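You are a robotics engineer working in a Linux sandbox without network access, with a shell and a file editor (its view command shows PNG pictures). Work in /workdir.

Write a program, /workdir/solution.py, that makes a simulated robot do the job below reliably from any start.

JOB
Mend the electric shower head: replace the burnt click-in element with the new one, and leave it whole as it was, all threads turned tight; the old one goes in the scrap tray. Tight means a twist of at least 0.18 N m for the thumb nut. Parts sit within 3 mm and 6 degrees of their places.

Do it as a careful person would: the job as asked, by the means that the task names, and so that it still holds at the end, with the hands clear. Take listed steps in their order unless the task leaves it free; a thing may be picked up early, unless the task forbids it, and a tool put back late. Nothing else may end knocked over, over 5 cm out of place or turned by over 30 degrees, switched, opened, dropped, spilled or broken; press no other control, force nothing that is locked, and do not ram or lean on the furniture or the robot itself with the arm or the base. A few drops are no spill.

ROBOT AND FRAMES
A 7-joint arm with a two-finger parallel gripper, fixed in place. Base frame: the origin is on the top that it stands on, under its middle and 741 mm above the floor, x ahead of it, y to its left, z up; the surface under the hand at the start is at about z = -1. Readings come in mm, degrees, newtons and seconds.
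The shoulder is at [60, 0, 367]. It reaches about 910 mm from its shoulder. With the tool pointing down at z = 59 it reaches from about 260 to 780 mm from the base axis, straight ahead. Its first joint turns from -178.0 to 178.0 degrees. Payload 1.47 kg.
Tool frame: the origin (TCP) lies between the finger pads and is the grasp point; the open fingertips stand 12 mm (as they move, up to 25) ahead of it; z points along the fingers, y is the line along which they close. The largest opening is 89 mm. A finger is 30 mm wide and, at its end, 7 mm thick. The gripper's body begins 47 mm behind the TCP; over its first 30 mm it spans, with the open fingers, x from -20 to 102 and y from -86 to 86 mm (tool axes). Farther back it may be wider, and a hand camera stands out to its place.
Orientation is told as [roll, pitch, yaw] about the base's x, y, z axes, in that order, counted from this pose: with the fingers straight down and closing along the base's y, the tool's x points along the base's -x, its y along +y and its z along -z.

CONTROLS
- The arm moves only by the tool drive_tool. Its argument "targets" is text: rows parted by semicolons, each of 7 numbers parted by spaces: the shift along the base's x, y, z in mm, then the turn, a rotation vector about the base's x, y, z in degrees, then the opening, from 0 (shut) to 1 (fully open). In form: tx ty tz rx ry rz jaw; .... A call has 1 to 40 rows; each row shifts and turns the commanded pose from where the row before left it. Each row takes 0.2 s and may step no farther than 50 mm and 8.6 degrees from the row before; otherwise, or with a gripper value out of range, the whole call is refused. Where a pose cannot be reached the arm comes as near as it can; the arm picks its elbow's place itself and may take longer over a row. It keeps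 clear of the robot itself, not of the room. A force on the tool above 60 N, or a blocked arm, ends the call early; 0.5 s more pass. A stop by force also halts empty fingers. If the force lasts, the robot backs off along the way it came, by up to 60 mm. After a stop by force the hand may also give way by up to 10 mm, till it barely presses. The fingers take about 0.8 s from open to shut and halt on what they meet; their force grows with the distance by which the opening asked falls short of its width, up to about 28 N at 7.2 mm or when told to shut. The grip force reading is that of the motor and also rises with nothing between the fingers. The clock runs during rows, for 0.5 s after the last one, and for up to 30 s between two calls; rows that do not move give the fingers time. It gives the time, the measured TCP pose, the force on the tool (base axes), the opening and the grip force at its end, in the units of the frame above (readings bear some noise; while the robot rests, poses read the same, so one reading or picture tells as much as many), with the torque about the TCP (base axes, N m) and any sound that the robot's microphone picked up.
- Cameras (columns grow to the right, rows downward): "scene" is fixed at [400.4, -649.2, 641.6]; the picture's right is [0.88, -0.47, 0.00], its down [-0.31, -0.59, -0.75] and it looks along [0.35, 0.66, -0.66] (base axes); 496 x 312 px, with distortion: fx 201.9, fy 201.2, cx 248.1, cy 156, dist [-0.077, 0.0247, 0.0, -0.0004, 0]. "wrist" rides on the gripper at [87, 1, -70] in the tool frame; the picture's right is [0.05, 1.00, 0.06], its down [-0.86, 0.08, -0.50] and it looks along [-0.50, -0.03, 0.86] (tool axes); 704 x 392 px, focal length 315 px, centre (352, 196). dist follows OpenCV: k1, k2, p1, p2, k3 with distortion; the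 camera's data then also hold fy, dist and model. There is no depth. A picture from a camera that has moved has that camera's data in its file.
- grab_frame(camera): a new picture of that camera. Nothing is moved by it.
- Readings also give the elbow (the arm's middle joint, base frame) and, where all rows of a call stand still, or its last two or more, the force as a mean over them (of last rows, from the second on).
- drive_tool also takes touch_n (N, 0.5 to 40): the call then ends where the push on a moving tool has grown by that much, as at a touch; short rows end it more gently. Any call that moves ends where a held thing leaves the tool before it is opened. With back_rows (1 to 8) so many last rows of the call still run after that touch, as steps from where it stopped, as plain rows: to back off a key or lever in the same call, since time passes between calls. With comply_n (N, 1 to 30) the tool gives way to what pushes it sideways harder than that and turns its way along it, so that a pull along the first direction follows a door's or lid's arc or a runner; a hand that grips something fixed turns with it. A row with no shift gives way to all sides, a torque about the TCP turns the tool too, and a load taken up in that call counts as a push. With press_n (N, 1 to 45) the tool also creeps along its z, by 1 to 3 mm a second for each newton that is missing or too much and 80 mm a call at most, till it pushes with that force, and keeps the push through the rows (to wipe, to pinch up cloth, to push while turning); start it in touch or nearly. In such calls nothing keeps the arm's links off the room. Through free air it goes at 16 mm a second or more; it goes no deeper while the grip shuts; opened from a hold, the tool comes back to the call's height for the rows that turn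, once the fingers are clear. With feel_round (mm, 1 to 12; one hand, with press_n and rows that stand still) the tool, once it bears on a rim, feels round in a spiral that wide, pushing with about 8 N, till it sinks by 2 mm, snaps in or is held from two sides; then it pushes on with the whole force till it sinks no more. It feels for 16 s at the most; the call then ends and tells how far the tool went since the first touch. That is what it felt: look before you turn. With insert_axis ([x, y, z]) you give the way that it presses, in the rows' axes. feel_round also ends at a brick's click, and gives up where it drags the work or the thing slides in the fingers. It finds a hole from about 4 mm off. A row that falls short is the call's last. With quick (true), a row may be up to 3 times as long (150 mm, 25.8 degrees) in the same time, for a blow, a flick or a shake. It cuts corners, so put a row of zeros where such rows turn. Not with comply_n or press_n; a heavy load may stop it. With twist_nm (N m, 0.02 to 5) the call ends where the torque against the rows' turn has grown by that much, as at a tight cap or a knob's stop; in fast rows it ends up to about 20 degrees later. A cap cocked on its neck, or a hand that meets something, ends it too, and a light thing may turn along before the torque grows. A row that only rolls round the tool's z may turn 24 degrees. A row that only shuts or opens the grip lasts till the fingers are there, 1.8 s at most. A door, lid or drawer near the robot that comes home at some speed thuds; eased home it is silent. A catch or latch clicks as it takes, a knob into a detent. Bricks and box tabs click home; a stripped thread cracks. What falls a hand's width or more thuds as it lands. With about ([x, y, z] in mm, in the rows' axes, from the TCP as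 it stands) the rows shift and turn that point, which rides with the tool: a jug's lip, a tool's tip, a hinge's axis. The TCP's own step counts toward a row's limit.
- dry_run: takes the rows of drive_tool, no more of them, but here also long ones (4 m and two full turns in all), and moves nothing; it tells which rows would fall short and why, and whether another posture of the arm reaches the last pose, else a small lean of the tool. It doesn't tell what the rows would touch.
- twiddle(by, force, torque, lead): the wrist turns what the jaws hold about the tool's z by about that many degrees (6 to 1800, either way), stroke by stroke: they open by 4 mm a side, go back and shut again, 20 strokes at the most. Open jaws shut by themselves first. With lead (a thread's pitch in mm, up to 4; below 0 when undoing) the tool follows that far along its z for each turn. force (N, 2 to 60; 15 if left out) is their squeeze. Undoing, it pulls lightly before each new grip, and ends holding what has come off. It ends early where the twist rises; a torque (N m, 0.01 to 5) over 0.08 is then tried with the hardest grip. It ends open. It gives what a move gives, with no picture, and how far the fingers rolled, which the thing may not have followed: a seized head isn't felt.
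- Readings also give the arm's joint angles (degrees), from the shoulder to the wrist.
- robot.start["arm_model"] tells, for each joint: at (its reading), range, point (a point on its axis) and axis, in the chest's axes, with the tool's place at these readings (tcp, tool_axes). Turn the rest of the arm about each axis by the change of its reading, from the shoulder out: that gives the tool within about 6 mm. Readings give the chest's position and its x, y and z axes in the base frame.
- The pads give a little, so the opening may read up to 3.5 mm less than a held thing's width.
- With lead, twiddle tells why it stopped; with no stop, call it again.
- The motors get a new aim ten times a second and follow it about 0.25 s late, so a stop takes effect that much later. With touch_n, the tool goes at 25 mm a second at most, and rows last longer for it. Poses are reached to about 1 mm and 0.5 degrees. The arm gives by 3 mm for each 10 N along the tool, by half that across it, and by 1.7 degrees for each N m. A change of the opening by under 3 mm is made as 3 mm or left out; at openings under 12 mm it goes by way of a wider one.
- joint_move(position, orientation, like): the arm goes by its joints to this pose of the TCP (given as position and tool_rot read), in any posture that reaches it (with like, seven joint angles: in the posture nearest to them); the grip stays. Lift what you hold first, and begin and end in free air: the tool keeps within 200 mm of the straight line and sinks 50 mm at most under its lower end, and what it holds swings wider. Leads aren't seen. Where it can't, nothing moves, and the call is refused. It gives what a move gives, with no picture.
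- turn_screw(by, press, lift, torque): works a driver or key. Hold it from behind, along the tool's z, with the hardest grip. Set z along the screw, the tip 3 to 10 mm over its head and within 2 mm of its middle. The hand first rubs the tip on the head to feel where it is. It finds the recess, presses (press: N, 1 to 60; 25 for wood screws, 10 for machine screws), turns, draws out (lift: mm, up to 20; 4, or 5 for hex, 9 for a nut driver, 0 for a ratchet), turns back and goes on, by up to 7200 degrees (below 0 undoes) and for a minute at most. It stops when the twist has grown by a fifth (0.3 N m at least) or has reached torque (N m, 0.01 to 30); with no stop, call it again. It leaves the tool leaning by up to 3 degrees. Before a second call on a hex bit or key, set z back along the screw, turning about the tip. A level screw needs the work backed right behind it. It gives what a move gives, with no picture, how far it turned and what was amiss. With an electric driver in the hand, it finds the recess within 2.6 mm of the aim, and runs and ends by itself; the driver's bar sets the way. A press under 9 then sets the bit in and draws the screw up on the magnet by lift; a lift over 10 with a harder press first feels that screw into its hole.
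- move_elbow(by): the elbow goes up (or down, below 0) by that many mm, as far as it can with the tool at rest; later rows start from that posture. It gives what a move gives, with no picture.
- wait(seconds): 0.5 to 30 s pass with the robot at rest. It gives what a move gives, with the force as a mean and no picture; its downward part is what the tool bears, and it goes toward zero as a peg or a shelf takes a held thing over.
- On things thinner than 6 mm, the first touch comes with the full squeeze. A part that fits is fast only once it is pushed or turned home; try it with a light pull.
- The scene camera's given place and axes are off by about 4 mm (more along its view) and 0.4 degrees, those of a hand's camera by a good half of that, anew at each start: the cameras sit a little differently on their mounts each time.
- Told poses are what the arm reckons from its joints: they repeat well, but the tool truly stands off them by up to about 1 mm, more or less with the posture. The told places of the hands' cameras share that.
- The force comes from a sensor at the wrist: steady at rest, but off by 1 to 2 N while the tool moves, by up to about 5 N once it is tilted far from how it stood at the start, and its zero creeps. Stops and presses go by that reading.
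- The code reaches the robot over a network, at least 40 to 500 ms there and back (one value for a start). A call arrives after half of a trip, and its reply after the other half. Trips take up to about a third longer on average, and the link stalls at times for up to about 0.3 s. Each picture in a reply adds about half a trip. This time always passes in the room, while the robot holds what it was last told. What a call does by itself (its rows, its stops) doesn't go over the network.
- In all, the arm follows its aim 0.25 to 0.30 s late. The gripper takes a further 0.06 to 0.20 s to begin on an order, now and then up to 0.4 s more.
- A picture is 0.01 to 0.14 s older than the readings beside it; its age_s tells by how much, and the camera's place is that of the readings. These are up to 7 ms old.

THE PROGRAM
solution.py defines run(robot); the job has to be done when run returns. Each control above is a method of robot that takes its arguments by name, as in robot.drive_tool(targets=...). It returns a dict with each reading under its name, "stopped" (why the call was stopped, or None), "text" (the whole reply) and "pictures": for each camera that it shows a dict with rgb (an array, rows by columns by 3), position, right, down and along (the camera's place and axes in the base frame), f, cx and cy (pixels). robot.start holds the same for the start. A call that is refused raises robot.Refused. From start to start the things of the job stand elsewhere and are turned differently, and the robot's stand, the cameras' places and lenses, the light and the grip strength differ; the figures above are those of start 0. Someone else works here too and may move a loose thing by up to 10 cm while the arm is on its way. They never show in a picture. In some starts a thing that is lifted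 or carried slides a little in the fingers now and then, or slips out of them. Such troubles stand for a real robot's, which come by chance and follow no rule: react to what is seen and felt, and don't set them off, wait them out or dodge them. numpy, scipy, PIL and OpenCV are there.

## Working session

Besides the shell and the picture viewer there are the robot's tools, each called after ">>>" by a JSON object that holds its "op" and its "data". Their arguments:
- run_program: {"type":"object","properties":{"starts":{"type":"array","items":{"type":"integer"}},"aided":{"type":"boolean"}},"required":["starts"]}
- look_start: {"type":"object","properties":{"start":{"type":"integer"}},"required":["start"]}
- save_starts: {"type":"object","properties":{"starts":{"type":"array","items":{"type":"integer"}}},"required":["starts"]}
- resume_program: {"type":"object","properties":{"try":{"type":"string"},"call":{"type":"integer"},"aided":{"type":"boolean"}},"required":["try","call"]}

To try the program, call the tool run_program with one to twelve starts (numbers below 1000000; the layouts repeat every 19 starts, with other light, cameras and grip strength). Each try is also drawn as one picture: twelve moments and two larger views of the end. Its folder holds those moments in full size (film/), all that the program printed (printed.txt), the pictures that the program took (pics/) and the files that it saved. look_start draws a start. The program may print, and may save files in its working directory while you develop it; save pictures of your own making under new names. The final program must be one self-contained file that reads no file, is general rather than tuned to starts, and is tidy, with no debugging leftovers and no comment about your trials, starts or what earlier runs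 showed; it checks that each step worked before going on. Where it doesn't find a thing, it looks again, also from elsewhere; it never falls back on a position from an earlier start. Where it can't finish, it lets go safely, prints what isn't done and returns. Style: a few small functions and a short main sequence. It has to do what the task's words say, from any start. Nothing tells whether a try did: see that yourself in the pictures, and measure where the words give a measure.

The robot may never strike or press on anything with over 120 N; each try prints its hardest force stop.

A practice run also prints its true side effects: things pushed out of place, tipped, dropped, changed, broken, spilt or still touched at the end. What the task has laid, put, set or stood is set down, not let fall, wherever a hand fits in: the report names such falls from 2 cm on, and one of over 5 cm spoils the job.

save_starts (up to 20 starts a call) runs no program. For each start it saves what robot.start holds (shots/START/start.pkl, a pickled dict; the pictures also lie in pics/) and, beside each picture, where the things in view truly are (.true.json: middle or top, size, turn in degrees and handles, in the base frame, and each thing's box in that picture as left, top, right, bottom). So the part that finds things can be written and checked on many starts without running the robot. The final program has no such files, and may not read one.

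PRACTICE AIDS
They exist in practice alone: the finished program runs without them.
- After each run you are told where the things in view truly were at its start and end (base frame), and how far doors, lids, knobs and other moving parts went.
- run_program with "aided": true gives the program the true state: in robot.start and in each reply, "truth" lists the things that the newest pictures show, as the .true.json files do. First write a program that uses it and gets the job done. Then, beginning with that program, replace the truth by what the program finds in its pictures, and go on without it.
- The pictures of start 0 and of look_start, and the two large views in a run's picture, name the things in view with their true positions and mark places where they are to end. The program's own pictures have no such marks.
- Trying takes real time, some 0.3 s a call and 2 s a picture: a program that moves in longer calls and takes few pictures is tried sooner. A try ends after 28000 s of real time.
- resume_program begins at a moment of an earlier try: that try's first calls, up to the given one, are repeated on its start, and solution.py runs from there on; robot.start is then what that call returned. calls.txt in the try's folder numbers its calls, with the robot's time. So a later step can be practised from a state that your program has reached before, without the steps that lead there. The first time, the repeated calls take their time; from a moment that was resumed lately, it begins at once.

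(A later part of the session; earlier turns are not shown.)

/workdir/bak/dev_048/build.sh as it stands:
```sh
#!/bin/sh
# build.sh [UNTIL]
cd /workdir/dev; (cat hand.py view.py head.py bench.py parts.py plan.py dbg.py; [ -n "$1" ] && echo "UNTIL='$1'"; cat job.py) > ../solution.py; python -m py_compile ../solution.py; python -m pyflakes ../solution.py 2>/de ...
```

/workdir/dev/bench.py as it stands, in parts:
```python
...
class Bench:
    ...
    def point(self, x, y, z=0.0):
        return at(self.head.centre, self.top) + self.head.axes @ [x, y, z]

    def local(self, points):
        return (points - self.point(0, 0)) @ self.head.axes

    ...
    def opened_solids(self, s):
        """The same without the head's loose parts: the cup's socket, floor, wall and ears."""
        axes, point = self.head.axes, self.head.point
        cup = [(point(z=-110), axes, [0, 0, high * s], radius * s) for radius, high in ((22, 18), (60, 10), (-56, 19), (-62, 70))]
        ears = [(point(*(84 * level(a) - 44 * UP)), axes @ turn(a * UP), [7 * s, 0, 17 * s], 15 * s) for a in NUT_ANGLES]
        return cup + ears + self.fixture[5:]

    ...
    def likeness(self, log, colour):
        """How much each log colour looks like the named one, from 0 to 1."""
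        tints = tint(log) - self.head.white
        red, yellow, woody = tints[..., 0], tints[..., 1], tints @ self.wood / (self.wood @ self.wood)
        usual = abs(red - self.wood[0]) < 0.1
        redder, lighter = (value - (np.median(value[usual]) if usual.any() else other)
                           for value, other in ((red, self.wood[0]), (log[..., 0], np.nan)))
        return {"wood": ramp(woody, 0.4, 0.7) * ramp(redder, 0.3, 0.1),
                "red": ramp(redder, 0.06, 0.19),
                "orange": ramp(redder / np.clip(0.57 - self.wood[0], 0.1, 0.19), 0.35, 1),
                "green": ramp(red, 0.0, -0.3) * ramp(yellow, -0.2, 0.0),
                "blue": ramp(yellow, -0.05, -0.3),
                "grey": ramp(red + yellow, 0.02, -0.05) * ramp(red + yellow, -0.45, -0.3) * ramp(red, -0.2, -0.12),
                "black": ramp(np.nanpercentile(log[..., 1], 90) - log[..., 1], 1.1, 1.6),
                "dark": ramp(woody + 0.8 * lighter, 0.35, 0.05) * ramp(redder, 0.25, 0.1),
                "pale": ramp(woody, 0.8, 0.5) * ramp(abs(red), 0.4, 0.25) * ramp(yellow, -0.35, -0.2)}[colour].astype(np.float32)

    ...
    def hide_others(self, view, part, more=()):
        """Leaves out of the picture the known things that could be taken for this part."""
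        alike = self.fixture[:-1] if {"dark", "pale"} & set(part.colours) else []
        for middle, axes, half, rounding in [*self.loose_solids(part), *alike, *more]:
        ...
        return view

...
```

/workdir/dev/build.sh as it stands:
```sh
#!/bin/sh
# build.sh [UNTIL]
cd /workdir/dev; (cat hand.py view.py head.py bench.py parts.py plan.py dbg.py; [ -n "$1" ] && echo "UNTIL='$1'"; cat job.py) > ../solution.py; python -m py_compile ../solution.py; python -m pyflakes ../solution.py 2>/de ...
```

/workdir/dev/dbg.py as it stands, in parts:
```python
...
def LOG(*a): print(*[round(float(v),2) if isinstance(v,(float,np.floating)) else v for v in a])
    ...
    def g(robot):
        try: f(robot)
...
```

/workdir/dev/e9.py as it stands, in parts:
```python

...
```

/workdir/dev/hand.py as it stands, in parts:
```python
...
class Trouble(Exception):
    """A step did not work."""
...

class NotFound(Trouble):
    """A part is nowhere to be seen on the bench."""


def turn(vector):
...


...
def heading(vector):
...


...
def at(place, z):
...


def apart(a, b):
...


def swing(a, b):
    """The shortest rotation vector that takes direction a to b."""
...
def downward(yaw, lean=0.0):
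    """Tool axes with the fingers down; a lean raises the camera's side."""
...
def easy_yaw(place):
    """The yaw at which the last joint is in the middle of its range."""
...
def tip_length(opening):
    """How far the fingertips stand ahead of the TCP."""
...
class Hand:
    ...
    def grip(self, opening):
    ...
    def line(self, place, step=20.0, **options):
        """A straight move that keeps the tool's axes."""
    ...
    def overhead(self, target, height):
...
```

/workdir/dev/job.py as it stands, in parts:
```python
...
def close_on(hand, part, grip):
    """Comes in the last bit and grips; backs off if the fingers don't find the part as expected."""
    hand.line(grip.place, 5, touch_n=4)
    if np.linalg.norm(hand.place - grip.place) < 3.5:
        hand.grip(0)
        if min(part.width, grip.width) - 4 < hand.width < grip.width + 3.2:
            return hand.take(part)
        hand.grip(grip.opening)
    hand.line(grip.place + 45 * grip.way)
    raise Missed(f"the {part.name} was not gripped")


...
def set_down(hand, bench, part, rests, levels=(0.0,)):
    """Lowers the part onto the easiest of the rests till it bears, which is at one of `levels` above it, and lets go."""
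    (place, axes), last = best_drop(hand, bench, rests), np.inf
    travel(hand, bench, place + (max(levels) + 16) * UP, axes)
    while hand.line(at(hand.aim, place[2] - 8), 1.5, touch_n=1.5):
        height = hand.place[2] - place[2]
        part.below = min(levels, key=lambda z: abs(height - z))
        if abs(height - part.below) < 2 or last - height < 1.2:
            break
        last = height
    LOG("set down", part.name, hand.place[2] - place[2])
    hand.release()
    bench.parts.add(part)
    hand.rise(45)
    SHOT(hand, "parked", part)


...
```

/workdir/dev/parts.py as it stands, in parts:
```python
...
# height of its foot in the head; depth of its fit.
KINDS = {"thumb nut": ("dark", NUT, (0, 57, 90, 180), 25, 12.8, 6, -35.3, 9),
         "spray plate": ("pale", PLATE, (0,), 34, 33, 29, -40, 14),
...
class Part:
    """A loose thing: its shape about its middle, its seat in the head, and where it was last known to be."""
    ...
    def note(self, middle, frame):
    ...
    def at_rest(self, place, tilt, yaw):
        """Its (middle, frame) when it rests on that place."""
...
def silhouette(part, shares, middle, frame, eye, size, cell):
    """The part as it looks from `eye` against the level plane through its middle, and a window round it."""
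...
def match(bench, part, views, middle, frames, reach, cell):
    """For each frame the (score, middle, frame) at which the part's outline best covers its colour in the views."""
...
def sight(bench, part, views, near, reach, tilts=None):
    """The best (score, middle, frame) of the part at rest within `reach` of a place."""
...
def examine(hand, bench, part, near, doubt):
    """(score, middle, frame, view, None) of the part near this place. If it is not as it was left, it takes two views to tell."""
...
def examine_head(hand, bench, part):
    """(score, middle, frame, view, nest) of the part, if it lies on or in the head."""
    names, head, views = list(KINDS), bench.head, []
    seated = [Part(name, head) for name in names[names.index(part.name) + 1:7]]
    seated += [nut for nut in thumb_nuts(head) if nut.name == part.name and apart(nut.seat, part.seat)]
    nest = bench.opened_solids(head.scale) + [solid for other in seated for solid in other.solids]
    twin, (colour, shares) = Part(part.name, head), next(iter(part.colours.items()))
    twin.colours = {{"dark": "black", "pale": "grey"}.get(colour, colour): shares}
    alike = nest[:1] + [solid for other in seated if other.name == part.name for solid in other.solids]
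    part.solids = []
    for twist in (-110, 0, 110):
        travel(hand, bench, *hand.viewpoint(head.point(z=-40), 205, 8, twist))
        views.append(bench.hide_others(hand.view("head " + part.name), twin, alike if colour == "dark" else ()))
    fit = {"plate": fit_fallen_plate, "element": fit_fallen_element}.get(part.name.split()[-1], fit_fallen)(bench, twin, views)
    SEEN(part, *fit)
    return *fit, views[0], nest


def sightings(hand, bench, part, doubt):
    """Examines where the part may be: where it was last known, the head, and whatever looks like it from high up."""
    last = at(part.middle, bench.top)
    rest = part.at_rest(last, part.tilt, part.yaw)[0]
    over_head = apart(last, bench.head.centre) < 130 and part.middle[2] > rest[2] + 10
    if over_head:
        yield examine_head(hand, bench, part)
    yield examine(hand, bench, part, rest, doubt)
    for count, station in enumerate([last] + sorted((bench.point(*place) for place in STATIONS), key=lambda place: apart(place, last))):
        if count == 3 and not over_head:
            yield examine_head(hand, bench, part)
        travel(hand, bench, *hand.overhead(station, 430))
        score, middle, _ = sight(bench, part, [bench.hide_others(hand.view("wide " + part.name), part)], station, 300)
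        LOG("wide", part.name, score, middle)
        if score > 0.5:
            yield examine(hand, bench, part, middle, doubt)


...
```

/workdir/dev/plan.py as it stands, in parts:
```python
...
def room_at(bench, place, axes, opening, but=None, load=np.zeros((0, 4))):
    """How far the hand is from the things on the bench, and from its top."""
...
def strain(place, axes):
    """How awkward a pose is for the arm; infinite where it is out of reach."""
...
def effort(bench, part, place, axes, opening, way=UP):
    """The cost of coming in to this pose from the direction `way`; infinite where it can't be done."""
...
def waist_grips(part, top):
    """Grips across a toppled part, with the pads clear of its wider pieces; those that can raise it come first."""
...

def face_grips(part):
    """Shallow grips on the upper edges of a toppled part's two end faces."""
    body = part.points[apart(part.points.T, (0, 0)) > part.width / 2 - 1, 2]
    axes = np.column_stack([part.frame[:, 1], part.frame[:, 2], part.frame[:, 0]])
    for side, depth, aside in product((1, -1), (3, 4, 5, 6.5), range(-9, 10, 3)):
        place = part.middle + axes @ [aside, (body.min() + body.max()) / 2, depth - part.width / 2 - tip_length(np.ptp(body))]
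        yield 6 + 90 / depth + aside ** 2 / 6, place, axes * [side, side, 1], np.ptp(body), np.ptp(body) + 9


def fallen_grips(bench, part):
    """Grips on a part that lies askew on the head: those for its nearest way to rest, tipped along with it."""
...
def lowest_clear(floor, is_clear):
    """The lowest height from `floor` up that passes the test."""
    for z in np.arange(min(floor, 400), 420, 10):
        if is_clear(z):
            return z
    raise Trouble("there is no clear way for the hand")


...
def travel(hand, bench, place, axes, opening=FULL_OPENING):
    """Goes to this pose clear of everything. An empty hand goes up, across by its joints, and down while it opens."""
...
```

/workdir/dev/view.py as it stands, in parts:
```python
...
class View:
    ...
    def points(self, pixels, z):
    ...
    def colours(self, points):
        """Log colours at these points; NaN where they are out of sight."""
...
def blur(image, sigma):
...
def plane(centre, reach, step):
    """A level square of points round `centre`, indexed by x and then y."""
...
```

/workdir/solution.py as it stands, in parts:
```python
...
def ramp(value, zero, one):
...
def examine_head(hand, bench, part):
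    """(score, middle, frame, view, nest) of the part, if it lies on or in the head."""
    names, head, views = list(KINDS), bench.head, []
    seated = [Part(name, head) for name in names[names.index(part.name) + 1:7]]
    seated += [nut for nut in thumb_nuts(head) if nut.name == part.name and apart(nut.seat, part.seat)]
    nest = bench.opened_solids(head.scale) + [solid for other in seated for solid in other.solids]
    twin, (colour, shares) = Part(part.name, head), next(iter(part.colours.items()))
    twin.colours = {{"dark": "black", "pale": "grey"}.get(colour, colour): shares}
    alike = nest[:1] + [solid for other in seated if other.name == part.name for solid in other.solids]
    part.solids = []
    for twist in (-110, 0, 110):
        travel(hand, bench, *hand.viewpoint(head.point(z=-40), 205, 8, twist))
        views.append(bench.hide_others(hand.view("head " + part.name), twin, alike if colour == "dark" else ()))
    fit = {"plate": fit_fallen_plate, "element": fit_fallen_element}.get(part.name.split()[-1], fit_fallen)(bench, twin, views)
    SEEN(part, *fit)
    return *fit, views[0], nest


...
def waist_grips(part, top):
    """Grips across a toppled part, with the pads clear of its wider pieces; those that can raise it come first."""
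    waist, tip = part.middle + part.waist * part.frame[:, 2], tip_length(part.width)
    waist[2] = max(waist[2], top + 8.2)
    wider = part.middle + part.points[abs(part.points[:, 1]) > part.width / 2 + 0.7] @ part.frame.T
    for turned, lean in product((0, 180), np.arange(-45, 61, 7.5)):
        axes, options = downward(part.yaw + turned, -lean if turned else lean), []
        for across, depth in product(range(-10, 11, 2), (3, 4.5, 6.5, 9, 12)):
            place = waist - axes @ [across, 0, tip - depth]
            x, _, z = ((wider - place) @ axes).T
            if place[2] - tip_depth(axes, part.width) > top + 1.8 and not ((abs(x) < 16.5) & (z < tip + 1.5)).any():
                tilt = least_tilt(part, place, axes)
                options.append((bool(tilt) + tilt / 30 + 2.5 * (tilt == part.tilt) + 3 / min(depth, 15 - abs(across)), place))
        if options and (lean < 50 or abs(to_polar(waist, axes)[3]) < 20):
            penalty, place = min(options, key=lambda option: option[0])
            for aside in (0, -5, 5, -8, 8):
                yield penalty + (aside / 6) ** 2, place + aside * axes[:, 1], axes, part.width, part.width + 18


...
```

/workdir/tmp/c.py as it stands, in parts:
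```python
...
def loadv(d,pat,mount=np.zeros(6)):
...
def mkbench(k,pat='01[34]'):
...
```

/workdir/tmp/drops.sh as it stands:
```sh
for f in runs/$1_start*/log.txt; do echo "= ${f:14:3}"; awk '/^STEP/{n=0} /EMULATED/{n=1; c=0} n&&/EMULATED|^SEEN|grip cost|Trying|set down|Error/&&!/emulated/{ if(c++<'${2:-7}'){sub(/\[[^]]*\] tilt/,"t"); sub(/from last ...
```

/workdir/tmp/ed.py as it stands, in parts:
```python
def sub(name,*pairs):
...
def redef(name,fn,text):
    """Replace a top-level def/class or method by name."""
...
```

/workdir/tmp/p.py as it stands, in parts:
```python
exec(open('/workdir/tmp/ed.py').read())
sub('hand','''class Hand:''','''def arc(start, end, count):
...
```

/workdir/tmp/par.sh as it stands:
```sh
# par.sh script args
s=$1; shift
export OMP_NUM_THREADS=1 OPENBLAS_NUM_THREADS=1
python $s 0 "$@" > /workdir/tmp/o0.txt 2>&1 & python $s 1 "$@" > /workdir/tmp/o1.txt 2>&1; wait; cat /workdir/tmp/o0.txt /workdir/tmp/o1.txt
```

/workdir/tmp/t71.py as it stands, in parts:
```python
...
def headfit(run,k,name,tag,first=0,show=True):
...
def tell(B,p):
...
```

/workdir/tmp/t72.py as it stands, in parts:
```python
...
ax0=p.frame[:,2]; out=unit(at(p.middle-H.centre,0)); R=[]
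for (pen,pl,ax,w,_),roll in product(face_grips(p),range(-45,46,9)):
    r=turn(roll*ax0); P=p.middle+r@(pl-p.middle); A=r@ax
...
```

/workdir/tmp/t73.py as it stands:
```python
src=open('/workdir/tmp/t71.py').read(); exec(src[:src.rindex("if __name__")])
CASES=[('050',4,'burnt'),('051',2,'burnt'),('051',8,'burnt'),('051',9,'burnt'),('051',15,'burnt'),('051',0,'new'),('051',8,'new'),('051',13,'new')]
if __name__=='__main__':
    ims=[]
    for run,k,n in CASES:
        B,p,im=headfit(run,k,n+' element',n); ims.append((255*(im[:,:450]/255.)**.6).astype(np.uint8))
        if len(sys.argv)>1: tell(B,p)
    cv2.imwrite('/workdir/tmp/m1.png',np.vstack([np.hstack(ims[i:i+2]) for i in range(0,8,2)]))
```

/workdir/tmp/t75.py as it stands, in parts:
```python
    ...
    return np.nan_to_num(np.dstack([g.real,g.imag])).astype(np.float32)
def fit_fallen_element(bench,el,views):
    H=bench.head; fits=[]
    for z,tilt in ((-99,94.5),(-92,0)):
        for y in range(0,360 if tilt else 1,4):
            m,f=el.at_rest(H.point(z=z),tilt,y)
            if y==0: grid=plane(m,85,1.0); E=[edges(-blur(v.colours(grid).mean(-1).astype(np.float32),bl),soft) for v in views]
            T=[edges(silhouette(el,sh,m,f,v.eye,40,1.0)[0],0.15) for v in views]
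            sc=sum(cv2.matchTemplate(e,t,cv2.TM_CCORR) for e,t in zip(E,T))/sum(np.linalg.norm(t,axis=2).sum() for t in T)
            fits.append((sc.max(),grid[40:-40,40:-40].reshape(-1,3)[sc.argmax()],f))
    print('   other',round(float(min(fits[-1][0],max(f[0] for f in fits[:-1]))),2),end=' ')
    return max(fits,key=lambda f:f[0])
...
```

```bash
cd /workdir; cat > tmp/e.py <<'EOF'
exec(open('/workdir/tmp/ed.py').read())
redef('parts','fit_fallen_element','''
def edges(image, faint):
    """The directions of the image's edges, whichever side is the brighter."""
    slope = np.dstack(np.gradient(image)) @ [1, 1j]
    doubled = np.nan_to_num(slope ** 2) / (np.nan_to_num(abs(slope)) ** 2 + faint ** 2)
    return np.dstack([doubled.real, doubled.imag]).astype(np.float32)


def fit_fallen_burnt(bench, element, views):
    """The same for the burnt element, on the cup's floor or on the socket: it is as dark as its shadow, but has edges."""
    fits = []
    for z, tilt, yaw in [(-99, element.tilts[1], yaw) for yaw in range(0, 360, 4)] + [(-92, 0, 0)]:
        middle, frame = element.at_rest(bench.head.point(z=z), tilt, yaw)
        grid, score = plane(middle, 85, 1.0), 0
        for view in views:
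            shape = edges(silhouette(element, (0.5, 1, 0.5, 1, 0.5), middle, frame, view.eye, 40, 1.0)[0], 0.15)
            seen = edges(blur(view.colours(grid).mean(-1), 0.5), 0.04)
            score = score + cv2.matchTemplate(seen, shape, cv2.TM_CCORR) / np.linalg.norm(shape, axis=2).sum()
        fits.append((score.max(), grid[40:-40, 40:-40].reshape(-1, 3)[score.argmax()], frame))
    return max(fits, key=lambda fit: fit[0])
''')
sub('parts','''{"plate": fit_fallen_plate, "element": fit_fallen_element}.get(part.name.split()[-1], fit_fallen)''','''{"spray plate": fit_fallen_plate, "burnt element": fit_fallen_burnt}.get(part.name, fit_fallen)''',
'''    alike = nest[:1] + [solid''','''    alike = [solid''',
'''twin, alike if colour == "dark" else ()))''','''twin, alike))''',
'''        travel(hand, bench, *hand.overhead(station, 430))
        score, middle, _ = sight(bench, part, [bench.hide_others(hand.view("wide " + part.name), part)], station, 300)
        LOG("wide", part.name, score, middle)
        if score > 0.5:
            yield examine(hand, bench, part, middle, doubt)
''','''        with suppress(Blocked, Missed):
            travel(hand, bench, *hand.overhead(station, 430))
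            score, middle, _ = sight(bench, part, [bench.hide_others(hand.view("wide " + part.name), part)], station, 300)
            LOG("wide", part.name, score, middle)
            if score > 0.5:
                yield examine(hand, bench, part, middle, doubt)
''')
sub('hand','''class NotFound(Trouble):''','''class Blocked(Trouble):
    """There is no room for the hand; it has not moved."""


class NotFound(Trouble):''')
sub('plan','raise Trouble("there is no clear way for the hand")','raise Blocked("there is no clear way for the hand")')
sub('bench','np.nanpercentile(log[..., 1], 90)','np.percentile(np.nan_to_num(log[..., 1]), 90)')
EOF
python tmp/e.py; grep -n "def blur" -A3 dev/view.py; python tmp/t73.py 1 | sed 's/ element//'; cat > tmp/t76.py <<'EOF'
src=open('/workdir/tmp/t71.py').read(); exec(src[:src.rindex("if __name__")])
for k in (0,4,7): headfit('050',k,'thumb nut','thumb')
thumb_nuts=lambda h: []
for k in (0,4,7): 
    B,p,_=headfit('050',k,'thumb nut','thumb'); print('   unhidden',B.local(p.middle))
EOF
python tmp/t76.py
```

```text
77:def blur(image, sigma):
78-    return cv2.GaussianBlur(image, (0, 0), sigma)
79-
80-
050 4 burnt 1.15 err [-0.42  0.38  0.19] tilt 94 94 r 45 s 1.1
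grip cost burnt inf
051 2 burnt 0.83 err [ 1.46  0.35 -1.39] tilt 94 95 r 40 s 1.12
grip cost burnt inf
051 8 burnt 1.26 err [-0.17  0.29 -0.75] tilt 94 95 r 44 s 1.12
grip cost burnt inf
051 9 burnt 1.19 err [1.41 0.33 0.88] tilt 94 94 r 38 s 0.99
grip cost burnt inf
051 15 burnt 1.33 err [ 0.29  0.87 -1.14] tilt 0 0 r 17 s 1.09
grip cost burnt 2.65023352952438
  grip [  0.     0.   -29.84] depth 8.3 [45.  0.  0.] 25.0 43.0 [0. 0. 1.] [16.1 74.7] 0
051 0 new 0.86 err [ 0.38 -0.5   0.93] tilt 99 95 r 32 s 1.01
grip cost new inf
051 8 new 0.93 err [ 0.33  0.29 -2.11] tilt 96 95 r 40 s 1.12
grip cost new inf
051 13 new 0.93 err [-0.59 -0.68  0.46] tilt 45 47 r 42 s 1.04
grip cost new inf
050 0 thumb nut 0.62 err [ 87.29  69.65 -86.33] tilt 57 0 r 95 s 1.01
050 4 thumb nut 0.62 err [ 47.58 -47.62 -66.57] tilt 60 0 r 92 s 1.1
050 7 thumb nut 0.6 err [219.52 -21.29  25.57] tilt 75 0 r 94 s 1.09
050 0 thumb nut 0.62 err [ 87.29  69.65 -86.33] tilt 57 0 r 95 s 1.01
   unhidden [24.07 91.4  22.58]
050 4 thumb nut 0.62 err [ 47.58 -47.62 -66.57] tilt 60 0 r 92 s 1.1
   unhidden [28.94 87.52 50.8 ]
050 7 thumb nut 0.6 err [219.52 -21.29  25.57] tilt 75 0 r 94 s 1.09
   unhidden [27.87 89.7  35.28]
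```

```bash
cd /workdir; cat > tmp/e.py <<'EOF'
exec(open('/workdir/tmp/ed.py').read())
redef('plan','face_grips','''
def face_grips(part):
    """Shallow grips on the upper edges of a toppled part's two end faces."""
    body = part.points[apart(part.points.T, (0, 0)) > part.width / 2 - 1, 2]
    centre = part.middle + (body.min() + body.max()) / 2 * part.frame[:, 2]
    for turned, skew, depth, aside in product((90, -90), (0, -7, 7, -14, 14), (3.5, 5, 6.5), range(-9, 10, 3)):
        axes, width = downward(part.yaw + turned + skew), np.ptp(body) + abs(skew) / 5
        place = centre + axes @ [aside, 0, depth - part.width / 2 - tip_length(width)]
        yield 6 + 90 / depth + aside ** 2 / 6 + abs(skew), place, axes, width, width + 9
''')
sub('bench','(-62, 70)','(-63.5, 70)')
EOF
python tmp/e.py; python tmp/t73.py 1 | sed 's/ element//' | grep -v "^05"; cat > tmp/t76.py <<'EOF'
src=open('/workdir/tmp/t71.py').read(); exec(src[:src.rindex("if __name__")])
for k in (0,2,8,9,13,15):
    B,V=mkbench(k,'051'); vs=loadv(B.d,'cal',B.mount)[:3]; p=Part('thumb nut',B.head); o=[]
    for c in ('black','grey'):
        p.colours={c:[1,1]}; n=thumb_nuts(B.head)[0]; s,m,f=match(B,p,vs,n.seat,[n.frame],6,.5)[0]; o+=[round(float(s),2),(m-n.seat)[:2]]
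    print(k,*o)
B,p,_=headfit('051',13,'new element','new')
tw=Part(p.name,B.head); tw.note(*tw.at_rest(at(p.middle,0),p.tilt,heading(p.frame[:,2])))
G=list(waist_grips(tw,0)); print(len(G),len(list(fallen_grips(B,p))))
tip=turn(swing(tw.frame[:,2],p.frame[:,2]))
for pen,pl,ax,w,_ in G[::5]:
    P=p.middle+tip@(pl-tw.middle); A=tip@ax
    if strain(P,A)<9: print(round(np.degrees(np.arcsin(A[2,0]))),((P-p.middle)@A).round(),[round(float(room_at(B,P,A,w+s,p)[0]),1) for s in (0,7)],end='; ')
EOF
python tmp/t76.py
```

```text
grip cost burnt 16.37369987285712
  grip [ -3.     0.55 -31.05] depth 6.5 [115.  25.  11.] 38.0 45.0 [-0.05 -0.45  0.89] [ 3.7 46.5] 6
grip cost burnt 21.48175950459033
  grip [ -0.14   0.54 -30.97] depth 6.5 [-136.  -13.   24.] 42.0 49.0 [0. 0. 1.] [ 3.  45.6] 4
grip cost burnt 18.241536560681347
  grip [ -0.     0.56 -32.76] depth 5.0 [115.  33.  14.] 39.0 51.0 [0. 0. 1.] [ 2.  47.5] 6
grip cost burnt 15.268594609728646
  grip [ -3.     0.5  -30.04] depth 6.5 [-56. -23. -14.] 35.0 42.0 [0. 0. 1.] [ 3.4 42.9] 5
grip cost burnt 2.629138882019615
  grip [  0.     0.   -29.84] depth 8.3 [-0.  0.  0.] 25.0 43.0 [0. 0. 1.] [13.6 74.7] 0
grip cost new 18.827987927216892
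  grip [  3.     0.5  -33.19] depth 3.5 [ 0. -5.  9.] 35.0 47.0 [0. 0. 1.] [ 1.9 51.9] 4
grip cost new 16.84343187398298
  grip [  6.     0.56 -31.26] depth 6.5 [-38.   4.   8.] 39.0 46.0 [0. 0. 1.] [ 2.5 50.9] 5
grip cost new inf
0 0.16 [0.5 2.5] 0.14 [ 0.  -0.5]
2 0.21 [0.  2.5] 0.82 [-0.5  0. ]
8 0.32 [1.5 1.5] 0.82 [-0.5  0. ]
9 0.2 [1. 2.] 0.82 [-0.5 -0.5]
13 0.29 [0. 2.] 0.84 [ 0.  -0.5]
15 0.19 [1.  2.5] 0.83 [-1.  -0.5]
051 13 new element 0.93 err [-0.59 -0.68  0.46] tilt 45 47 r 42 s 1.04
140 0
32 [  4.   0. -14.] [0.0, 0.0]; 24 [  7.  -0. -17.] [-0.9, -2.0]; 17 [  5.   0. -17.] [-0.5, -1.8]; 9 [  7.  -0. -17.] [-2.0, -2.0]; 2 [  7.  -0. -18.] [-2.0, -2.0]; -6 [  7.   0. -18.] [-4.0, -3.5]; -13 [  7.   0. -18.] [-4.0, -4.0]; 
```

```bash
cd /workdir; cat > tmp/e.py <<'EOF'
exec(open('/workdir/tmp/ed.py').read())
sub('plan','for turned, lean in product((0, 180), np.arange(-45, 61, 7.5)):','for turned, lean, reach in product((0, 180), np.arange(-45, 61, 7.5), ((-10, -8), range(-6, 7, 2), (8, 10))):',
'product(range(-10, 11, 2), (3, 4.5, 6.5, 9, 12))','product(reach, (3, 4.5, 6.5, 9, 12))')
sub('bench','''                "black": ramp(np.percentile(np.nan_to_num(log[..., 1]), 90) - log[..., 1], 1.1, 1.6),
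''','')
sub('parts','''{{"dark": "black", "pale": "grey"}.get(colour, colour): shares}''','''{"grey" if colour in ("dark", "pale") else colour: shares}''')
EOF
python tmp/e.py; python - <<'EOF'
src=open('/workdir/tmp/t71.py').read(); exec(src[:src.rindex("if __name__")])
B,p,_=headfit('051',13,'new element','new'); tell(B,p)
EOF
awk '/EMULATED/{f=1} f' runs/051_start8/log.txt | grep -v JUMP | sed -n '4,16p' | cut -c1-140; sh dev/build.sh; cat dev/e9.py >> solution.py
```

```text
051 13 new element 0.93 err [-0.59 -0.68  0.46] tilt 45 47 r 42 s 1.04
grip cost new element 5.030969896912266
  grip [ -6.73   0.   -21.89] depth 15.6 [-4. -1. -9.] 24.0 42.0 [0. 0. 1.] [ 4.1 53.1] 2
groove 0.89
SEEN 34 burnt element 1.00 [425.32 -21.24  42.25] tilt 94 way -155 from last 12.1 err [ 1.32  1.76 -0.75] yaw 108.0 tilt 95
grip cost burnt element 17.48
  m t 688.4 n 1  p 431.3 -37.0 113.9 d 0.2 0.1 0.2 tw 122 ln 27 F -0.9 0.2 0.3 Tz -0.05 w 46.4 j -33 18 17 136 25 45 -153  
  m t 691.1 n 10 touch=4 p 431.5 -37.2 68.7 d 0.4 -0.1 0.0 tw 122 ln 27 F -0.9 0.2 0.6 Tz -0.05 w 46.4 j -33 26 16 135 25 39 -155  
  m t 692.6 n 1  p 431.5 -37.7 69.8 d 0.4 -0.6 1.1 tw 122 ln 27 F -0.9 -0.5 2.8 Tz -0.08 w 40.5 j -33 26 17 135 26 38 -156  
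  m t 694.3 n 5  p 431.4 -37.0 114.1 d 0.3 0.1 0.4 tw 122 ln 28 F -1.2 0.3 -0.1 Tz -0.08 w 40.5 j -34 18 17 136 25 45 -153  
drop cost burnt element 44.45
  m t 707.6 n 40  p 542.3 -419.5 66.0 d 0.1 0.4 -0.0 tw 92 ln 4 F -0.2 -0.4 0.0 Tz 0.0 w 39.5 j -35 51 -8 87 12 39 -99  
  m t 708.9 n 3  p 538.1 -447.7 56.1 d -0.1 -0.7 0.1 tw 90 ln 5 F 0.0 -0.4 0.0 Tz 0.0 w 39.5 j -36 55 -9 82 11 39 -97  
  m t 712.5 n 17 touch=1.5 p 539.1 -447.6 39.3 d 0.9 -0.4 0.0 tw 90 ln 5 F 0.0 -0.5 0.6 Tz -0.02 w 39.5 j -36 57 -9 81 11 37 -97 TOUCH 15 
set down burnt element -0.74
  m t 713.8 n 1  p 538.7 -447.3 39.2 d 0.5 -0.1 -0.1 tw 90 ln 5 F -0.1 -0.5 0.2 Tz 0.0 w 55.7 j -36 57 -9 82 11 37 -97  
1581 ../solution.py
```

>>> {"op": "run_program", "data": {"starts": [0,2,8,9,13,15], "aided": true}}

```text
start 0: the program ran to its end; ended at 657 s after 316 calls; force stops 0; side effects: none; picture: runs/052_start0/film.png
truly, at the start (base frame, mm): spray plate middle [458.0, 193.0, 113.0], turned 14.0 degrees; new element middle [572.0, -3.0, 12.0], turned -66.0 degrees; thumb nut middle [475.0, 124.0, 108.0], turned 142.0 degrees; thumb nut middle [518.0, 274.0, 108.0], turned 14.0 degrees; thumb nut middle [367.0, 237.0, 108.0], turned -135.0 degrees; scrap tray top [270.0, 131.0, 3.0], turned 17.0 degrees; leaflet middle [485.0, 507.0, 129.0], turned 20.0 degrees; scrap tray middle [270.0, 131.0, 14.0], turned 17.0 degrees
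truly, at the end (base frame, mm): coil spacer middle [569.0, -90.0, 4.0], turned -15.0 degrees; heating chamber middle [184.0, 341.0, 34.0], turned 44.0 degrees; strainer disc middle [684.0, 73.0, 6.0], turned -23.0 degrees; flow restrictor middle [627.0, -33.0, 8.0], turned -36.0 degrees; spray plate middle [425.0, -49.0, 19.0], turned -12.0 degrees; new element middle [470.0, 246.0, 46.0], turned 58.0 degrees; thumb nut middle [622.0, 150.0, 10.0], turned 26.0 degrees; thumb nut middle [616.0, 221.0, 10.0], turned 107.0 degrees; thumb nut middle [249.0, 284.0, 10.0], turned 156.0 degrees; burnt click-in element middle [324.0, -140.0, 25.0], turned -30.0 degrees; scrap tray top [270.0, 131.0, 3.0], turned 17.0 degrees; scrap tray middle [270.0, 131.0, 14.0], turned 17.0 degrees; leaflet middle [485.0, 507.0, 129.0], turned 20.0 degrees

start 2: the program ran to its end; ended at 1872 s after 880 calls; force stops 0; side effects: none; picture: runs/052_start2/film.png
truly, at the start (base frame, mm): spray plate middle [426.0, 252.0, 115.0], turned 9.0 degrees; new element middle [604.0, 306.0, 6.0], turned 29.0 degrees; thumb nut middle [438.0, 175.0, 112.0], turned -84.0 degrees; thumb nut middle [499.0, 336.0, 111.0], turned -31.0 degrees; thumb nut middle [329.0, 308.0, 110.0], turned 9.0 degrees; scrap tray top [266.0, 329.0, -4.0], turned -2.0 degrees; leaflet middle [362.0, 584.0, 128.0], turned 2.0 degrees; scrap tray middle [266.0, 329.0, 7.0], turned -2.0 degrees
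truly, at the end (base frame, mm): coil spacer middle [651.0, 179.0, -3.0], turned -29.0 degrees; heating chamber middle [345.0, -63.0, 30.0], turned -45.0 degrees; strainer disc middle [116.0, 354.0, -1.0], turned 61.0 degrees; flow restrictor middle [283.0, 61.0, 2.0], turned -48.0 degrees; spray plate middle [557.0, 46.0, 14.0], turned -30.0 degrees; new element middle [369.0, 51.0, 20.0], turned -60.0 degrees; thumb nut middle [435.0, -58.0, 3.0], turned -15.0 degrees; thumb nut middle [601.0, 241.0, 3.0], turned -166.0 degrees; thumb nut middle [260.0, 217.0, 3.0], turned -178.0 degrees; burnt click-in element middle [439.0, 33.0, 20.0], turned -74.0 degrees; scrap tray top [266.0, 329.0, -4.0], turned -2.0 degrees; scrap tray middle [266.0, 329.0, 7.0], turned -2.0 degrees

start 8: the program ran to its end; ended at 1423 s after 635 calls; force stops 0; side effects: sh burnt was dropped, not set down; picture: runs/052_start8/film.png
truly, at the start (base frame, mm): spray plate middle [432.0, -79.0, 116.0], turned -35.0 degrees; new element middle [488.0, -165.0, 7.0], turned 36.0 degrees; thumb nut middle [388.0, -144.0, 112.0], turned 14.0 degrees; thumb nut middle [544.0, -70.0, 112.0], turned 7.0 degrees; thumb nut middle [402.0, 28.0, 112.0], turned -162.0 degrees; scrap tray top [245.0, 37.0, -3.0], turned 151.0 degrees; leaflet middle [596.0, 175.0, 130.0], turned -47.0 degrees; scrap tray middle [245.0, 37.0, 8.0], turned 151.0 degrees
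truly, at the end (base frame, mm): coil spacer middle [556.0, -358.0, -2.0], turned -104.0 degrees; heating chamber middle [274.0, -114.0, 32.0], turned -87.0 degrees; strainer disc middle [278.0, 224.0, 0.0], turned 31.0 degrees; flow restrictor middle [298.0, -204.0, 3.0], turned -45.0 degrees; spray plate middle [383.0, -319.0, 15.0], turned -75.0 degrees; new element middle [244.0, -264.0, 21.0], turned -95.0 degrees; thumb nut middle [553.0, -222.0, 4.0], turned -113.0 degrees; thumb nut middle [580.0, -289.0, 4.0], turned -155.0 degrees; thumb nut middle [344.0, 142.0, 4.0], turned -48.0 degrees; burnt click-in element middle [437.0, -26.0, 47.0], turned 38.0 degrees; scrap tray top [245.0, 37.0, -3.0], turned 151.0 degrees; leaflet middle [596.0, 175.0, 130.0], turned -47.0 degrees; scrap tray middle [245.0, 37.0, 8.0], turned 151.0 degrees

start 9: the program ran to its end; ended at 1246 s after 522 calls; force stops 0; side effects: none; picture: runs/052_start9/film.png
truly, at the start (base frame, mm): spray plate middle [523.0, 69.0, 110.0], turned -12.0 degrees; new element middle [706.0, 186.0, 11.0], turned 133.0 degrees; thumb nut middle [509.0, 1.0, 106.0], turned 26.0 degrees; thumb nut middle [610.0, 116.0, 106.0], turned -63.0 degrees; thumb nut middle [460.0, 146.0, 105.0], turned -12.0 degrees; scrap tray top [345.0, 117.0, 2.0], turned -2.0 degrees; scrap tray middle [345.0, 117.0, 13.0], turned -2.0 degrees
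truly, at the end (base frame, mm): coil spacer middle [510.0, -246.0, 3.0], turned -75.0 degrees; heating chamber middle [297.0, -182.0, 33.0], turned -39.0 degrees; strainer disc middle [296.0, 256.0, 4.0], turned 75.0 degrees; flow restrictor middle [339.0, -78.0, 7.0], turned -30.0 degrees; spray plate middle [437.0, -144.0, 18.0], turned -45.0 degrees; new element middle [604.0, -81.0, 23.0], turned 118.0 degrees; thumb nut middle [657.0, -21.0, 8.0], turned -98.0 degrees; thumb nut middle [599.0, -213.0, 8.0], turned 143.0 degrees; thumb nut middle [356.0, 0.0, 8.0], turned -58.0 degrees; burnt click-in element middle [549.0, 121.0, 55.0], turned 4.0 degrees; scrap tray top [345.0, 117.0, 2.0], turned -2.0 degrees; scrap tray middle [345.0, 117.0, 13.0], turned -2.0 degrees; leaflet middle [570.0, 385.0, 139.0], turned -9.0 degrees

start 13: the program ran to its end; ended at 1728 s after 751 calls; force stops 0; side effects: none; picture: runs/052_start13/film.png
truly, at the start (base frame, mm): spray plate middle [515.0, 354.0, 113.0], turned 13.0 degrees; new element middle [770.0, 415.0, 10.0], turned 57.0 degrees; thumb nut middle [532.0, 284.0, 108.0], turned 129.0 degrees; thumb nut middle [577.0, 437.0, 109.0], turned 127.0 degrees; thumb nut middle [421.0, 400.0, 108.0], turned 13.0 degrees; scrap tray top [321.0, 287.0, 1.0], turned 111.0 degrees; leaflet middle [338.0, 623.0, 133.0], turned 10.0 degrees; scrap tray middle [321.0, 287.0, 11.0], turned 111.0 degrees
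truly, at the end (base frame, mm): coil spacer middle [587.0, 53.0, 2.0], turned -30.0 degrees; heating chamber middle [168.0, 344.0, 33.0], turned 45.0 degrees; strainer disc middle [354.0, 38.0, 3.0], turned -28.0 degrees; flow restrictor middle [360.0, 143.0, 6.0], turned 0.0 degrees; spray plate middle [491.0, 115.0, 17.0], turned -15.0 degrees; new element middle [627.0, 227.0, 23.0], turned -25.0 degrees; thumb nut middle [655.0, 70.0, 7.0], turned -138.0 degrees; thumb nut middle [300.0, 437.0, 7.0], turned -9.0 degrees; thumb nut middle [237.0, 402.0, 7.0], turned 11.0 degrees; burnt click-in element middle [667.0, 143.0, 23.0], turned 3.0 degrees; scrap tray top [321.0, 287.0, 1.0], turned 111.0 degrees; scrap tray middle [321.0, 287.0, 11.0], turned 111.0 degrees

start 15: the program ran to its end; ended at 2603 s after 1147 calls; force stops 0; side effects: none; picture: runs/052_start15/film.png
truly, at the start (base frame, mm): spray plate middle [507.0, 92.0, 112.0], turned 4.0 degrees; new element middle [701.0, 287.0, 6.0], turned 51.0 degrees; thumb nut middle [512.0, 16.0, 107.0], turned 4.0 degrees; thumb nut middle [585.0, 168.0, 107.0], turned 4.0 degrees; thumb nut middle [418.0, 155.0, 108.0], turned 79.0 degrees; scrap tray top [338.0, 56.0, -4.0], turned 160.0 degrees; leaflet middle [405.0, 414.0, 124.0], turned 6.0 degrees; scrap tray middle [338.0, 56.0, 6.0], turned 160.0 degrees
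truly, at the end (base frame, mm): coil spacer middle [696.0, -12.0, -3.0], turned 14.0 degrees; heating chamber middle [491.0, -89.0, 29.0], turned -60.0 degrees; strainer disc middle [319.0, -202.0, -2.0], turned -63.0 degrees; flow restrictor middle [341.0, -100.0, 1.0], turned -15.0 degrees; spray plate middle [602.0, -128.0, 13.0], turned -30.0 degrees; new element middle [429.0, -203.0, 19.0], turned 8.0 degrees; thumb nut middle [419.0, -74.0, 3.0], turned 107.0 degrees; thumb nut middle [661.0, 54.0, 3.0], turned 88.0 degrees; thumb nut middle [299.0, 198.0, 3.0], turned 105.0 degrees; burnt click-in element middle [509.0, 70.0, 51.0], turned -7.0 degrees; scrap tray top [338.0, 56.0, -4.0], turned 160.0 degrees; leaflet middle [405.0, 414.0, 124.0], turned 6.0 degrees
```

```bash
cd /workdir; cp -r dev bak/dev_052; bash tmp/drops.sh 052 5 | sed 's/ way [-0-9]*//g; s/ element//g; s/was not gripped/NG/g; s/S[0-9]* //g' | cut -c1-150
```

```text
= 0/l
> burnt r 0 z 43 | s -1.84 | 
> new r 6 z 90 | 0.87 t 90 err [-0.63 0.59 -1.92] tilt 95 | g  | Stopped: the new could not be brought to its place. 
= 13/
> burnt r 16 z 90 | s -7.82 | 
> new r 3 z 90 | 0.88 t 96 err [0.83 0.36 1.06] tilt 96 | g 16.16 | s 2.57 | 0.83 t 94 err [ 0.47 0.04 -0.34] tilt 95 | 
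> new r 0 z 46 | 0.98 t 0 err [-0.17 -0.64 0.04] tilt 0 | g 2.55 | s 0.71 | 0.96 t 0 err [-0.74 0.26 -0.77] tilt 0 | 
> burnt r 12 z 90 | ! burnt NG | 1.34 t 94 err [-1.17 0.86 -0.47] tilt 95 | g 19.6 | ! burnt NG | 
> new r 35 z 90 | 0.98 t 3 err [0.33 0.36 2.85] tilt 1 | g 8.55 | s 3.66 | 0.96 t 0 err [-0.38 -0.43 -0.77] tilt 0 | 
> burnt r 5 z 90 | ! burnt NG | 1.13 t 94 err [-0.17 -0.14 -0.47] tilt 94 | g 14.83 | ! burnt NG | = 15/
> burnt r 0 z 21 | s -2.28 | 
> new r 10 z 90 | 0.98 t 0 err [0.32 0.54 0.76] tilt 0 | g 2.67 | s -0.06 | 0.93 t 0 err [-0.22 -0.77 0.42] tilt 0 | 
> new r 0 z 29 | 0.98 t 0 err [-0.18 -0.46 0.76] tilt 0 | g 2.56 | s -0.46 | 0.93 t 0 err [ 0.24 -0.67 0.42] tilt 0 | 
> burnt r 27 z 90 | 0.74 t 94 err [ 1.32 7.04 -10.41] tilt 32 | 0.51 t 94  | 0.09 t 0  | 0.66 t 32 err [ 13.19 261.74 -33.86] tilt 32 | Stopped: the b
= 2/l
> burnt r 23 z 90 | ! burnt NG | 1.21 t 94 err [ 1.26 1.43 -1.62] tilt 95 | g 13.04 | ! burnt NG | 
> new r 0 z 12 | 0.98 t 0 err [ 0.76 -0.07 -2.27] tilt 0 | g 2.64 | s -1.77 | 0.91 t 0 err [ 0.93 -0.48 -0.69] tilt 0 | 
> new r 0 z 36 | 0.98 t 0 err [ 0.76 -0.07 -2.27] tilt 0 | g 2.64 | s -1.58 | 0.91 t 0 err [ 0.31 -0.87 -0.69] tilt 0 | 
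> burnt r 17 z 90 | ! burnt NG | 1.20 t 94 err [ 0.26 1.43 -1.62] tilt 96 | g 16.3 | ! burnt NG | 
> new r 0 z 16 | 0.90 t 114 err [ 0.26 -0.07 -4.13] tilt 110 | g 15.38 | s -2.59 | 0.85 t 94 err [-0.48 1.11 -1.3 ] tilt 95 | 
> burnt r 0 z 26 | s -7.49 |  raise KeyError('until') | KeyError: 'until' | = 8/l
> burnt r 16 z 90 | ! burnt NG | 0.94 t 94 err [-1.06 0.26 -0.66] tilt 96 | g 12.29 | ! burnt NG | 
> new r 28 z 90 | 0.93 t 99 err [ 0.44 0.76 -2.02] tilt 94 | g 17.71 | ! part slipped out of the fingers | 0.89 t 94 err [ 0.2 0.05 -0.28] tilt 95 | 
> new r 0 z 67 | 0.98 t 0 err [-0.06 0.26 0.16] tilt 0 | g 2.57 | s -0.29 | 0.96 t 0 err [ 0.09 -0.28 0.25] tilt 0 | 
> burnt r 0 z 32 | ! burnt NG | 0.90 t 94 err [ 0.94 1.26 -4.66] tilt 109 | g  | Stopped: the burnt could not be brought to its place
= 9/l
> burnt r 24 z 90 | ! burnt NG | 1.16 t 94 err [0.36 0.34 0.87] tilt 94 | g 17.72 | s 0.87 | 
> new r 4 z 90 | 0.88 t 99 err [0.86 0.34 0.9 ] tilt 95 | g 6.32 | s 2.32 | 0.85 t 94 err [1.51 1.27 0.43] tilt 95 | 
> new r 18 z 90 | 0.88 t 48 err [ 1.36 1.84 -0.2 ] tilt 48 | g 6.36 | s -0.38 | 0.96 t 32 err [0.98 0.46 1.37] tilt 32 | 
> burnt r 20 z 90 | ! burnt NG | 0.93 t 94 err [ 2.36 6.34 -10.13] tilt 41 | g  | Stopped: the burnt could not be brought to its place
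```

```bash
cd /workdir; for k in 13 2 8; do awk '/^grip cost burnt element 1[0-9]\./{n=5} n&&n--{print}' runs/052_start$k/log.txt | sed 's/  m t [0-9.]* //; s/ j -*[0-9].*[0-9] \( \|$\)/ /; s/ j[-0-9 ]*TOUCH/ TOUCH/; s/ Tz [-0-9.]*//; s/p [-0-9.]* [-0-9.]* /z /' | awk 'NR%5!=2' | cut -c1-90 | head -16; done
```

```text
grip cost burnt element 19.6
n 2  z 114.5 d 0.3 0.6 0.2 tw 62 ln 27 F 0.2 0.1 0.5 w 43.2 
n 10 touch=4 z 73.6 d 1.7 0.7 -0.0 tw 62 ln 27 F 0.3 0.5 1.6 w 43.2 
n 3  z 114.5 d -0.1 0.0 0.2 tw 62 ln 27 F 0.3 0.3 0.2 w 43.2 
grip cost burnt element 14.83
n 2  z 112.4 d 0.6 0.2 0.2 tw 1 ln 27 F 0.4 -0.1 0.8 w 48.8 
n 9 touch=4 z 71.5 d -0.2 0.0 -0.6 tw 1 ln 27 F 0.2 -0.3 0.8 w 48.8 
n 1  z 71.6 d -0.4 -0.2 -0.5 tw 1 ln 27 F 0.1 -0.3 0.7 w 44.0 
grip cost burnt element 19.28
n 2  z 112.4 d 0.0 -0.7 0.2 tw 1 ln 27 F 0.4 -0.3 0.4 w 43.6 
n 10 touch=4 z 74.0 d 0.3 0.2 0.2 tw 1 ln 27 F 0.3 -0.2 0.6 w 43.6 
n 1  z 73.8 d -0.1 -0.1 -0.0 tw 1 ln 27 F 0.3 -0.3 0.7 w 40.4 
grip cost burnt element 19.84
n 2  z 111.1 d -0.2 0.7 0.3 tw -8 ln 27 F 0.4 -0.2 0.6 w 42.8 
n 10 touch=4 z 73.2 d -0.5 0.7 -0.0 tw -7 ln 27 F 0.2 -0.5 0.6 w 44.0 
n 1  z 73.2 d 0.1 -0.3 -0.0 tw -7 ln 27 F 0.4 -0.5 0.7 w 43.6 
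grip cost burnt element 13.04
n 2  z 114.8 d -0.2 0.2 0.5 tw 22 ln 18 F -0.2 1.4 0.0 w 51.5 
n 10 touch=4 z 69.7 d 0.6 -0.1 0.4 tw 22 ln 18 F -0.2 1.2 -0.1 w 51.5 
n 1  z 69.7 d 0.2 0.3 0.4 tw 22 ln 18 F -0.1 1.2 0.1 w 47.3 
grip cost burnt element 14.32
n 2  z 114.8 d 0.4 0.3 0.5 tw 23 ln 18 F -0.4 1.6 -0.3 w 50.7 
n 10 touch=4 z 69.5 d 0.3 0.2 0.2 tw 23 ln 18 F -0.2 1.5 -0.4 w 50.7 
n 1  z 69.7 d 0.2 0.3 0.4 tw 23 ln 18 F -0.2 1.6 -0.3 w 47.3 
grip cost burnt element 16.26
n 2  z 113.8 d 0.2 -0.4 0.5 tw 18 ln 27 F -0.4 1.8 -0.1 w 50.7 
n 10 touch=4 z 68.8 d 0.0 -0.1 0.5 tw 18 ln 27 F -0.2 1.5 0.2 w 50.7 
n 1  z 68.8 d 0.5 -0.1 0.5 tw 18 ln 27 F -0.1 1.3 2.7 w 47.3 
grip cost burnt element 17.66
n 2  z 113.5 d 0.5 -0.3 0.2 tw 15 ln 27 F -0.3 1.6 0.0 w 52.1 
n 10 touch=4 z 68.5 d -0.3 -0.2 0.2 tw 15 ln 27 F -0.1 1.5 0.0 w 51.5 
n 1  z 68.6 d -0.5 0.0 0.3 tw 15 ln 27 F -0.2 1.6 0.2 w 47.3 
grip cost burnt element 12.29
n 2  z 115.1 d -0.1 0.5 -0.1 tw -84 ln 27 F 0.3 -0.6 0.9 w 50.7 
n 9 touch=4 z 70.7 d 0.4 -0.3 0.5 tw -84 ln 27 F 0.6 -0.8 0.6 w 50.7 
n 1  z 70.9 d 0.2 -0.2 0.7 tw -84 ln 27 F 0.7 -0.8 0.8 w 47.1 
grip cost burnt element 15.6
n 2  z 114.2 d 0.5 0.3 0.3 tw -84 ln 27 F 0.7 -1.1 0.4 w 50.7 
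n 10 touch=4 z 69.0 d -0.1 0.2 0.1 tw -84 ln 27 F 0.4 -1.1 0.6 w 50.7 
n 1  z 69.0 d -0.2 0.3 0.1 tw -84 ln 27 F 0.6 -0.9 0.9 w 47.1 
grip cost burnt element 13.37
n 2  z 114.2 d 0.1 -0.7 0.3 tw 82 ln 27 F -1.2 -0.4 0.1 w 50.7 
n 10 touch=4 z 68.8 d -0.1 -0.1 -0.1 tw 82 ln 27 F -1.5 -0.3 0.0 w 50.7 
n 1  z 68.9 d -0.1 -0.2 0.0 tw 82 ln 27 F -1.3 -0.5 0.4 w 47.7 
grip cost burnt element 17.61
n 2  z 114.0 d -0.0 0.5 0.1 tw 82 ln 27 F -1.2 -0.5 0.2 w 46.4 
n 10 touch=4 z 74.0 d 0.8 -0.7 0.0 tw 82 ln 27 F -1.3 -0.6 0.3 w 46.4 
n 2  z 114.3 d -0.3 0.4 0.4 tw 82 ln 27 F -1.1 -0.6 0.4 w 46.4 
```

```bash
cd /workdir; cat > tmp/e.py <<'EOF'
exec(open('/workdir/tmp/ed.py').read())
redef('parts','fit_fallen_burnt','''
def fit_fallen_burnt(bench, element, views):
    """The same for the burnt element, on the cup's floor or on the socket: it is as dark as its shadow, but has edges."""
    fits = []
    for z, tilt in [(-92, 0), *product([-99], (0, 32, 40, 48, 78, 94.5, 110))]:
        rests = [element.at_rest(bench.head.point(z=z), tilt, yaw) for yaw in range(0, 360 if tilt else 1, 4)]
        grid = plane(rests[0][0], 85, 1.0)
        seen = [edges(blur(view.colours(grid).mean(-1), 0.5), 0.04) for view in views]
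        for middle, frame in rests:
            shapes = [edges(silhouette(element, (0.5, 1, 0.5, 1, 0.5), middle, frame, view.eye, 40, 1.0)[0], 0.15) for view in views]
            score = sum(cv2.matchTemplate(a, b, cv2.TM_CCORR) / np.linalg.norm(b, axis=2).sum() for a, b in zip(seen, shapes))
            fits.append((score.max(), grid[40:-40, 40:-40].reshape(-1, 3)[score.argmax()], frame))
    return max(fits, key=lambda fit: fit[0])
''')
sub('job','hand.width < grip.width + 3.2:','hand.width < grip.width + (9.5 if part.nest else 3.2):',
'while hand.line(at(hand.aim, place[2] - 8), 1.5, touch_n=1.5):','while hand.line(at(hand.aim, place[2] - 11), 1.5, touch_n=1.5):')
EOF
python tmp/e.py; cat > tmp/t77.py <<'EOF'
src=open('/workdir/tmp/t71.py').read(); exec(src[:src.rindex("if __name__")])
LOG=lambda *a:None
C=[('050',4,0)]+[('051',k,0) for k in (2,8,9,15)]+[('052',k,0) for k in (2,8,9,13,15)]+[('052',k,len(glob.glob(f'/workdir/runs/052_start{k}/*head_burnt*'))-3) for k in (2,8,9,13)]
for run,k,i in C[int(sys.argv[1])::2]:
    B,p,_=headfit(run,k,'burnt element','burnt',i)
    if run=='052' and (k,bool(i)) in((15,False),(8,True),(9,True)): tell(B,p)
if sys.argv[1]=='0':
    B,p,_=headfit('052',0,'new element','new'); tell(B,p)
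    G=sorted([(round(float(room_at(B,g[1],g[2],g[4],p)[0]),1),round(g[3]),round(g[4]),round(float(effort(B,p,g[1],g[2],g[4])),1)) for g in fallen_grips(B,p)]); print(len(G),G[-4:],B.local(p.middle),p.yaw-easy_yaw(p.middle))
EOF
sh tmp/par.sh tmp/t77.py | sed 's/ element//'
```

```text
050 4 burnt 1.15 err [-0.42  0.38  0.19] tilt 94 94 r 45 s 1.1
051 8 burnt 1.26 err [-0.17  0.29 -0.75] tilt 94 95 r 44 s 1.12
051 15 burnt 1.33 err [ 0.29  0.87 -1.14] tilt 0 0 r 17 s 1.09
052 8 burnt 0.94 err [-1.06  0.26 -0.66] tilt 94 96 r 37 s 1.12
052 13 burnt 1.34 err [-1.17  0.86 -0.47] tilt 94 95 r 42 s 1.04
052 2 burnt 1.36 err [ 0.26  0.43 -1.62] tilt 94 94 r 46 s 1.12
052 9 burnt 1.83 err [ 2.36  2.34 -0.64] tilt 48 41 r 42 s 0.99
  grip [  8.79   5.   -21.83] depth 15.2 [-138.    4.   -5.] 23.0 30.0 [0. 0. 1.] [ 2.5 49.7] 3
052 0 new 0.87 err [-0.63  0.59 -1.92] tilt 90 95 r 38 s 1.01
84 [(-0.8, 37, 44, inf), (-0.3, 37, 44, inf), (-0.0, 35, 42, inf), (0.0, 38, 45, inf)] [24.31 29.52 44.68] -239.9059517117613
051 2 burnt 0.83 err [ 1.46  0.35 -1.39] tilt 94 95 r 40 s 1.12
051 9 burnt 1.19 err [1.41 0.33 0.88] tilt 94 94 r 38 s 0.99
052 2 burnt 1.21 err [ 1.26  1.43 -1.62] tilt 94 95 r 36 s 1.12
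052 9 burnt 1.16 err [0.36 0.34 0.87] tilt 94 94 r 33 s 0.99
052 15 burnt 1.23 err [ 0.32 -0.96  0.32] tilt 40 32 r 41 s 1.08
  grip [ -6.68  -5.   -21.94] depth 16.1 [-99. -14.   2.] 25.0 37.0 [0. 0. 1.] [ 5.2 50.8] 5
052 8 burnt 1.19 err [ 0.94  1.26 -0.39] tilt 110 109 r 38 s 1.12
052 13 burnt 0.91 err [-0.17 -1.14 -3.51] tilt 110 110 r 38 s 1.04
```

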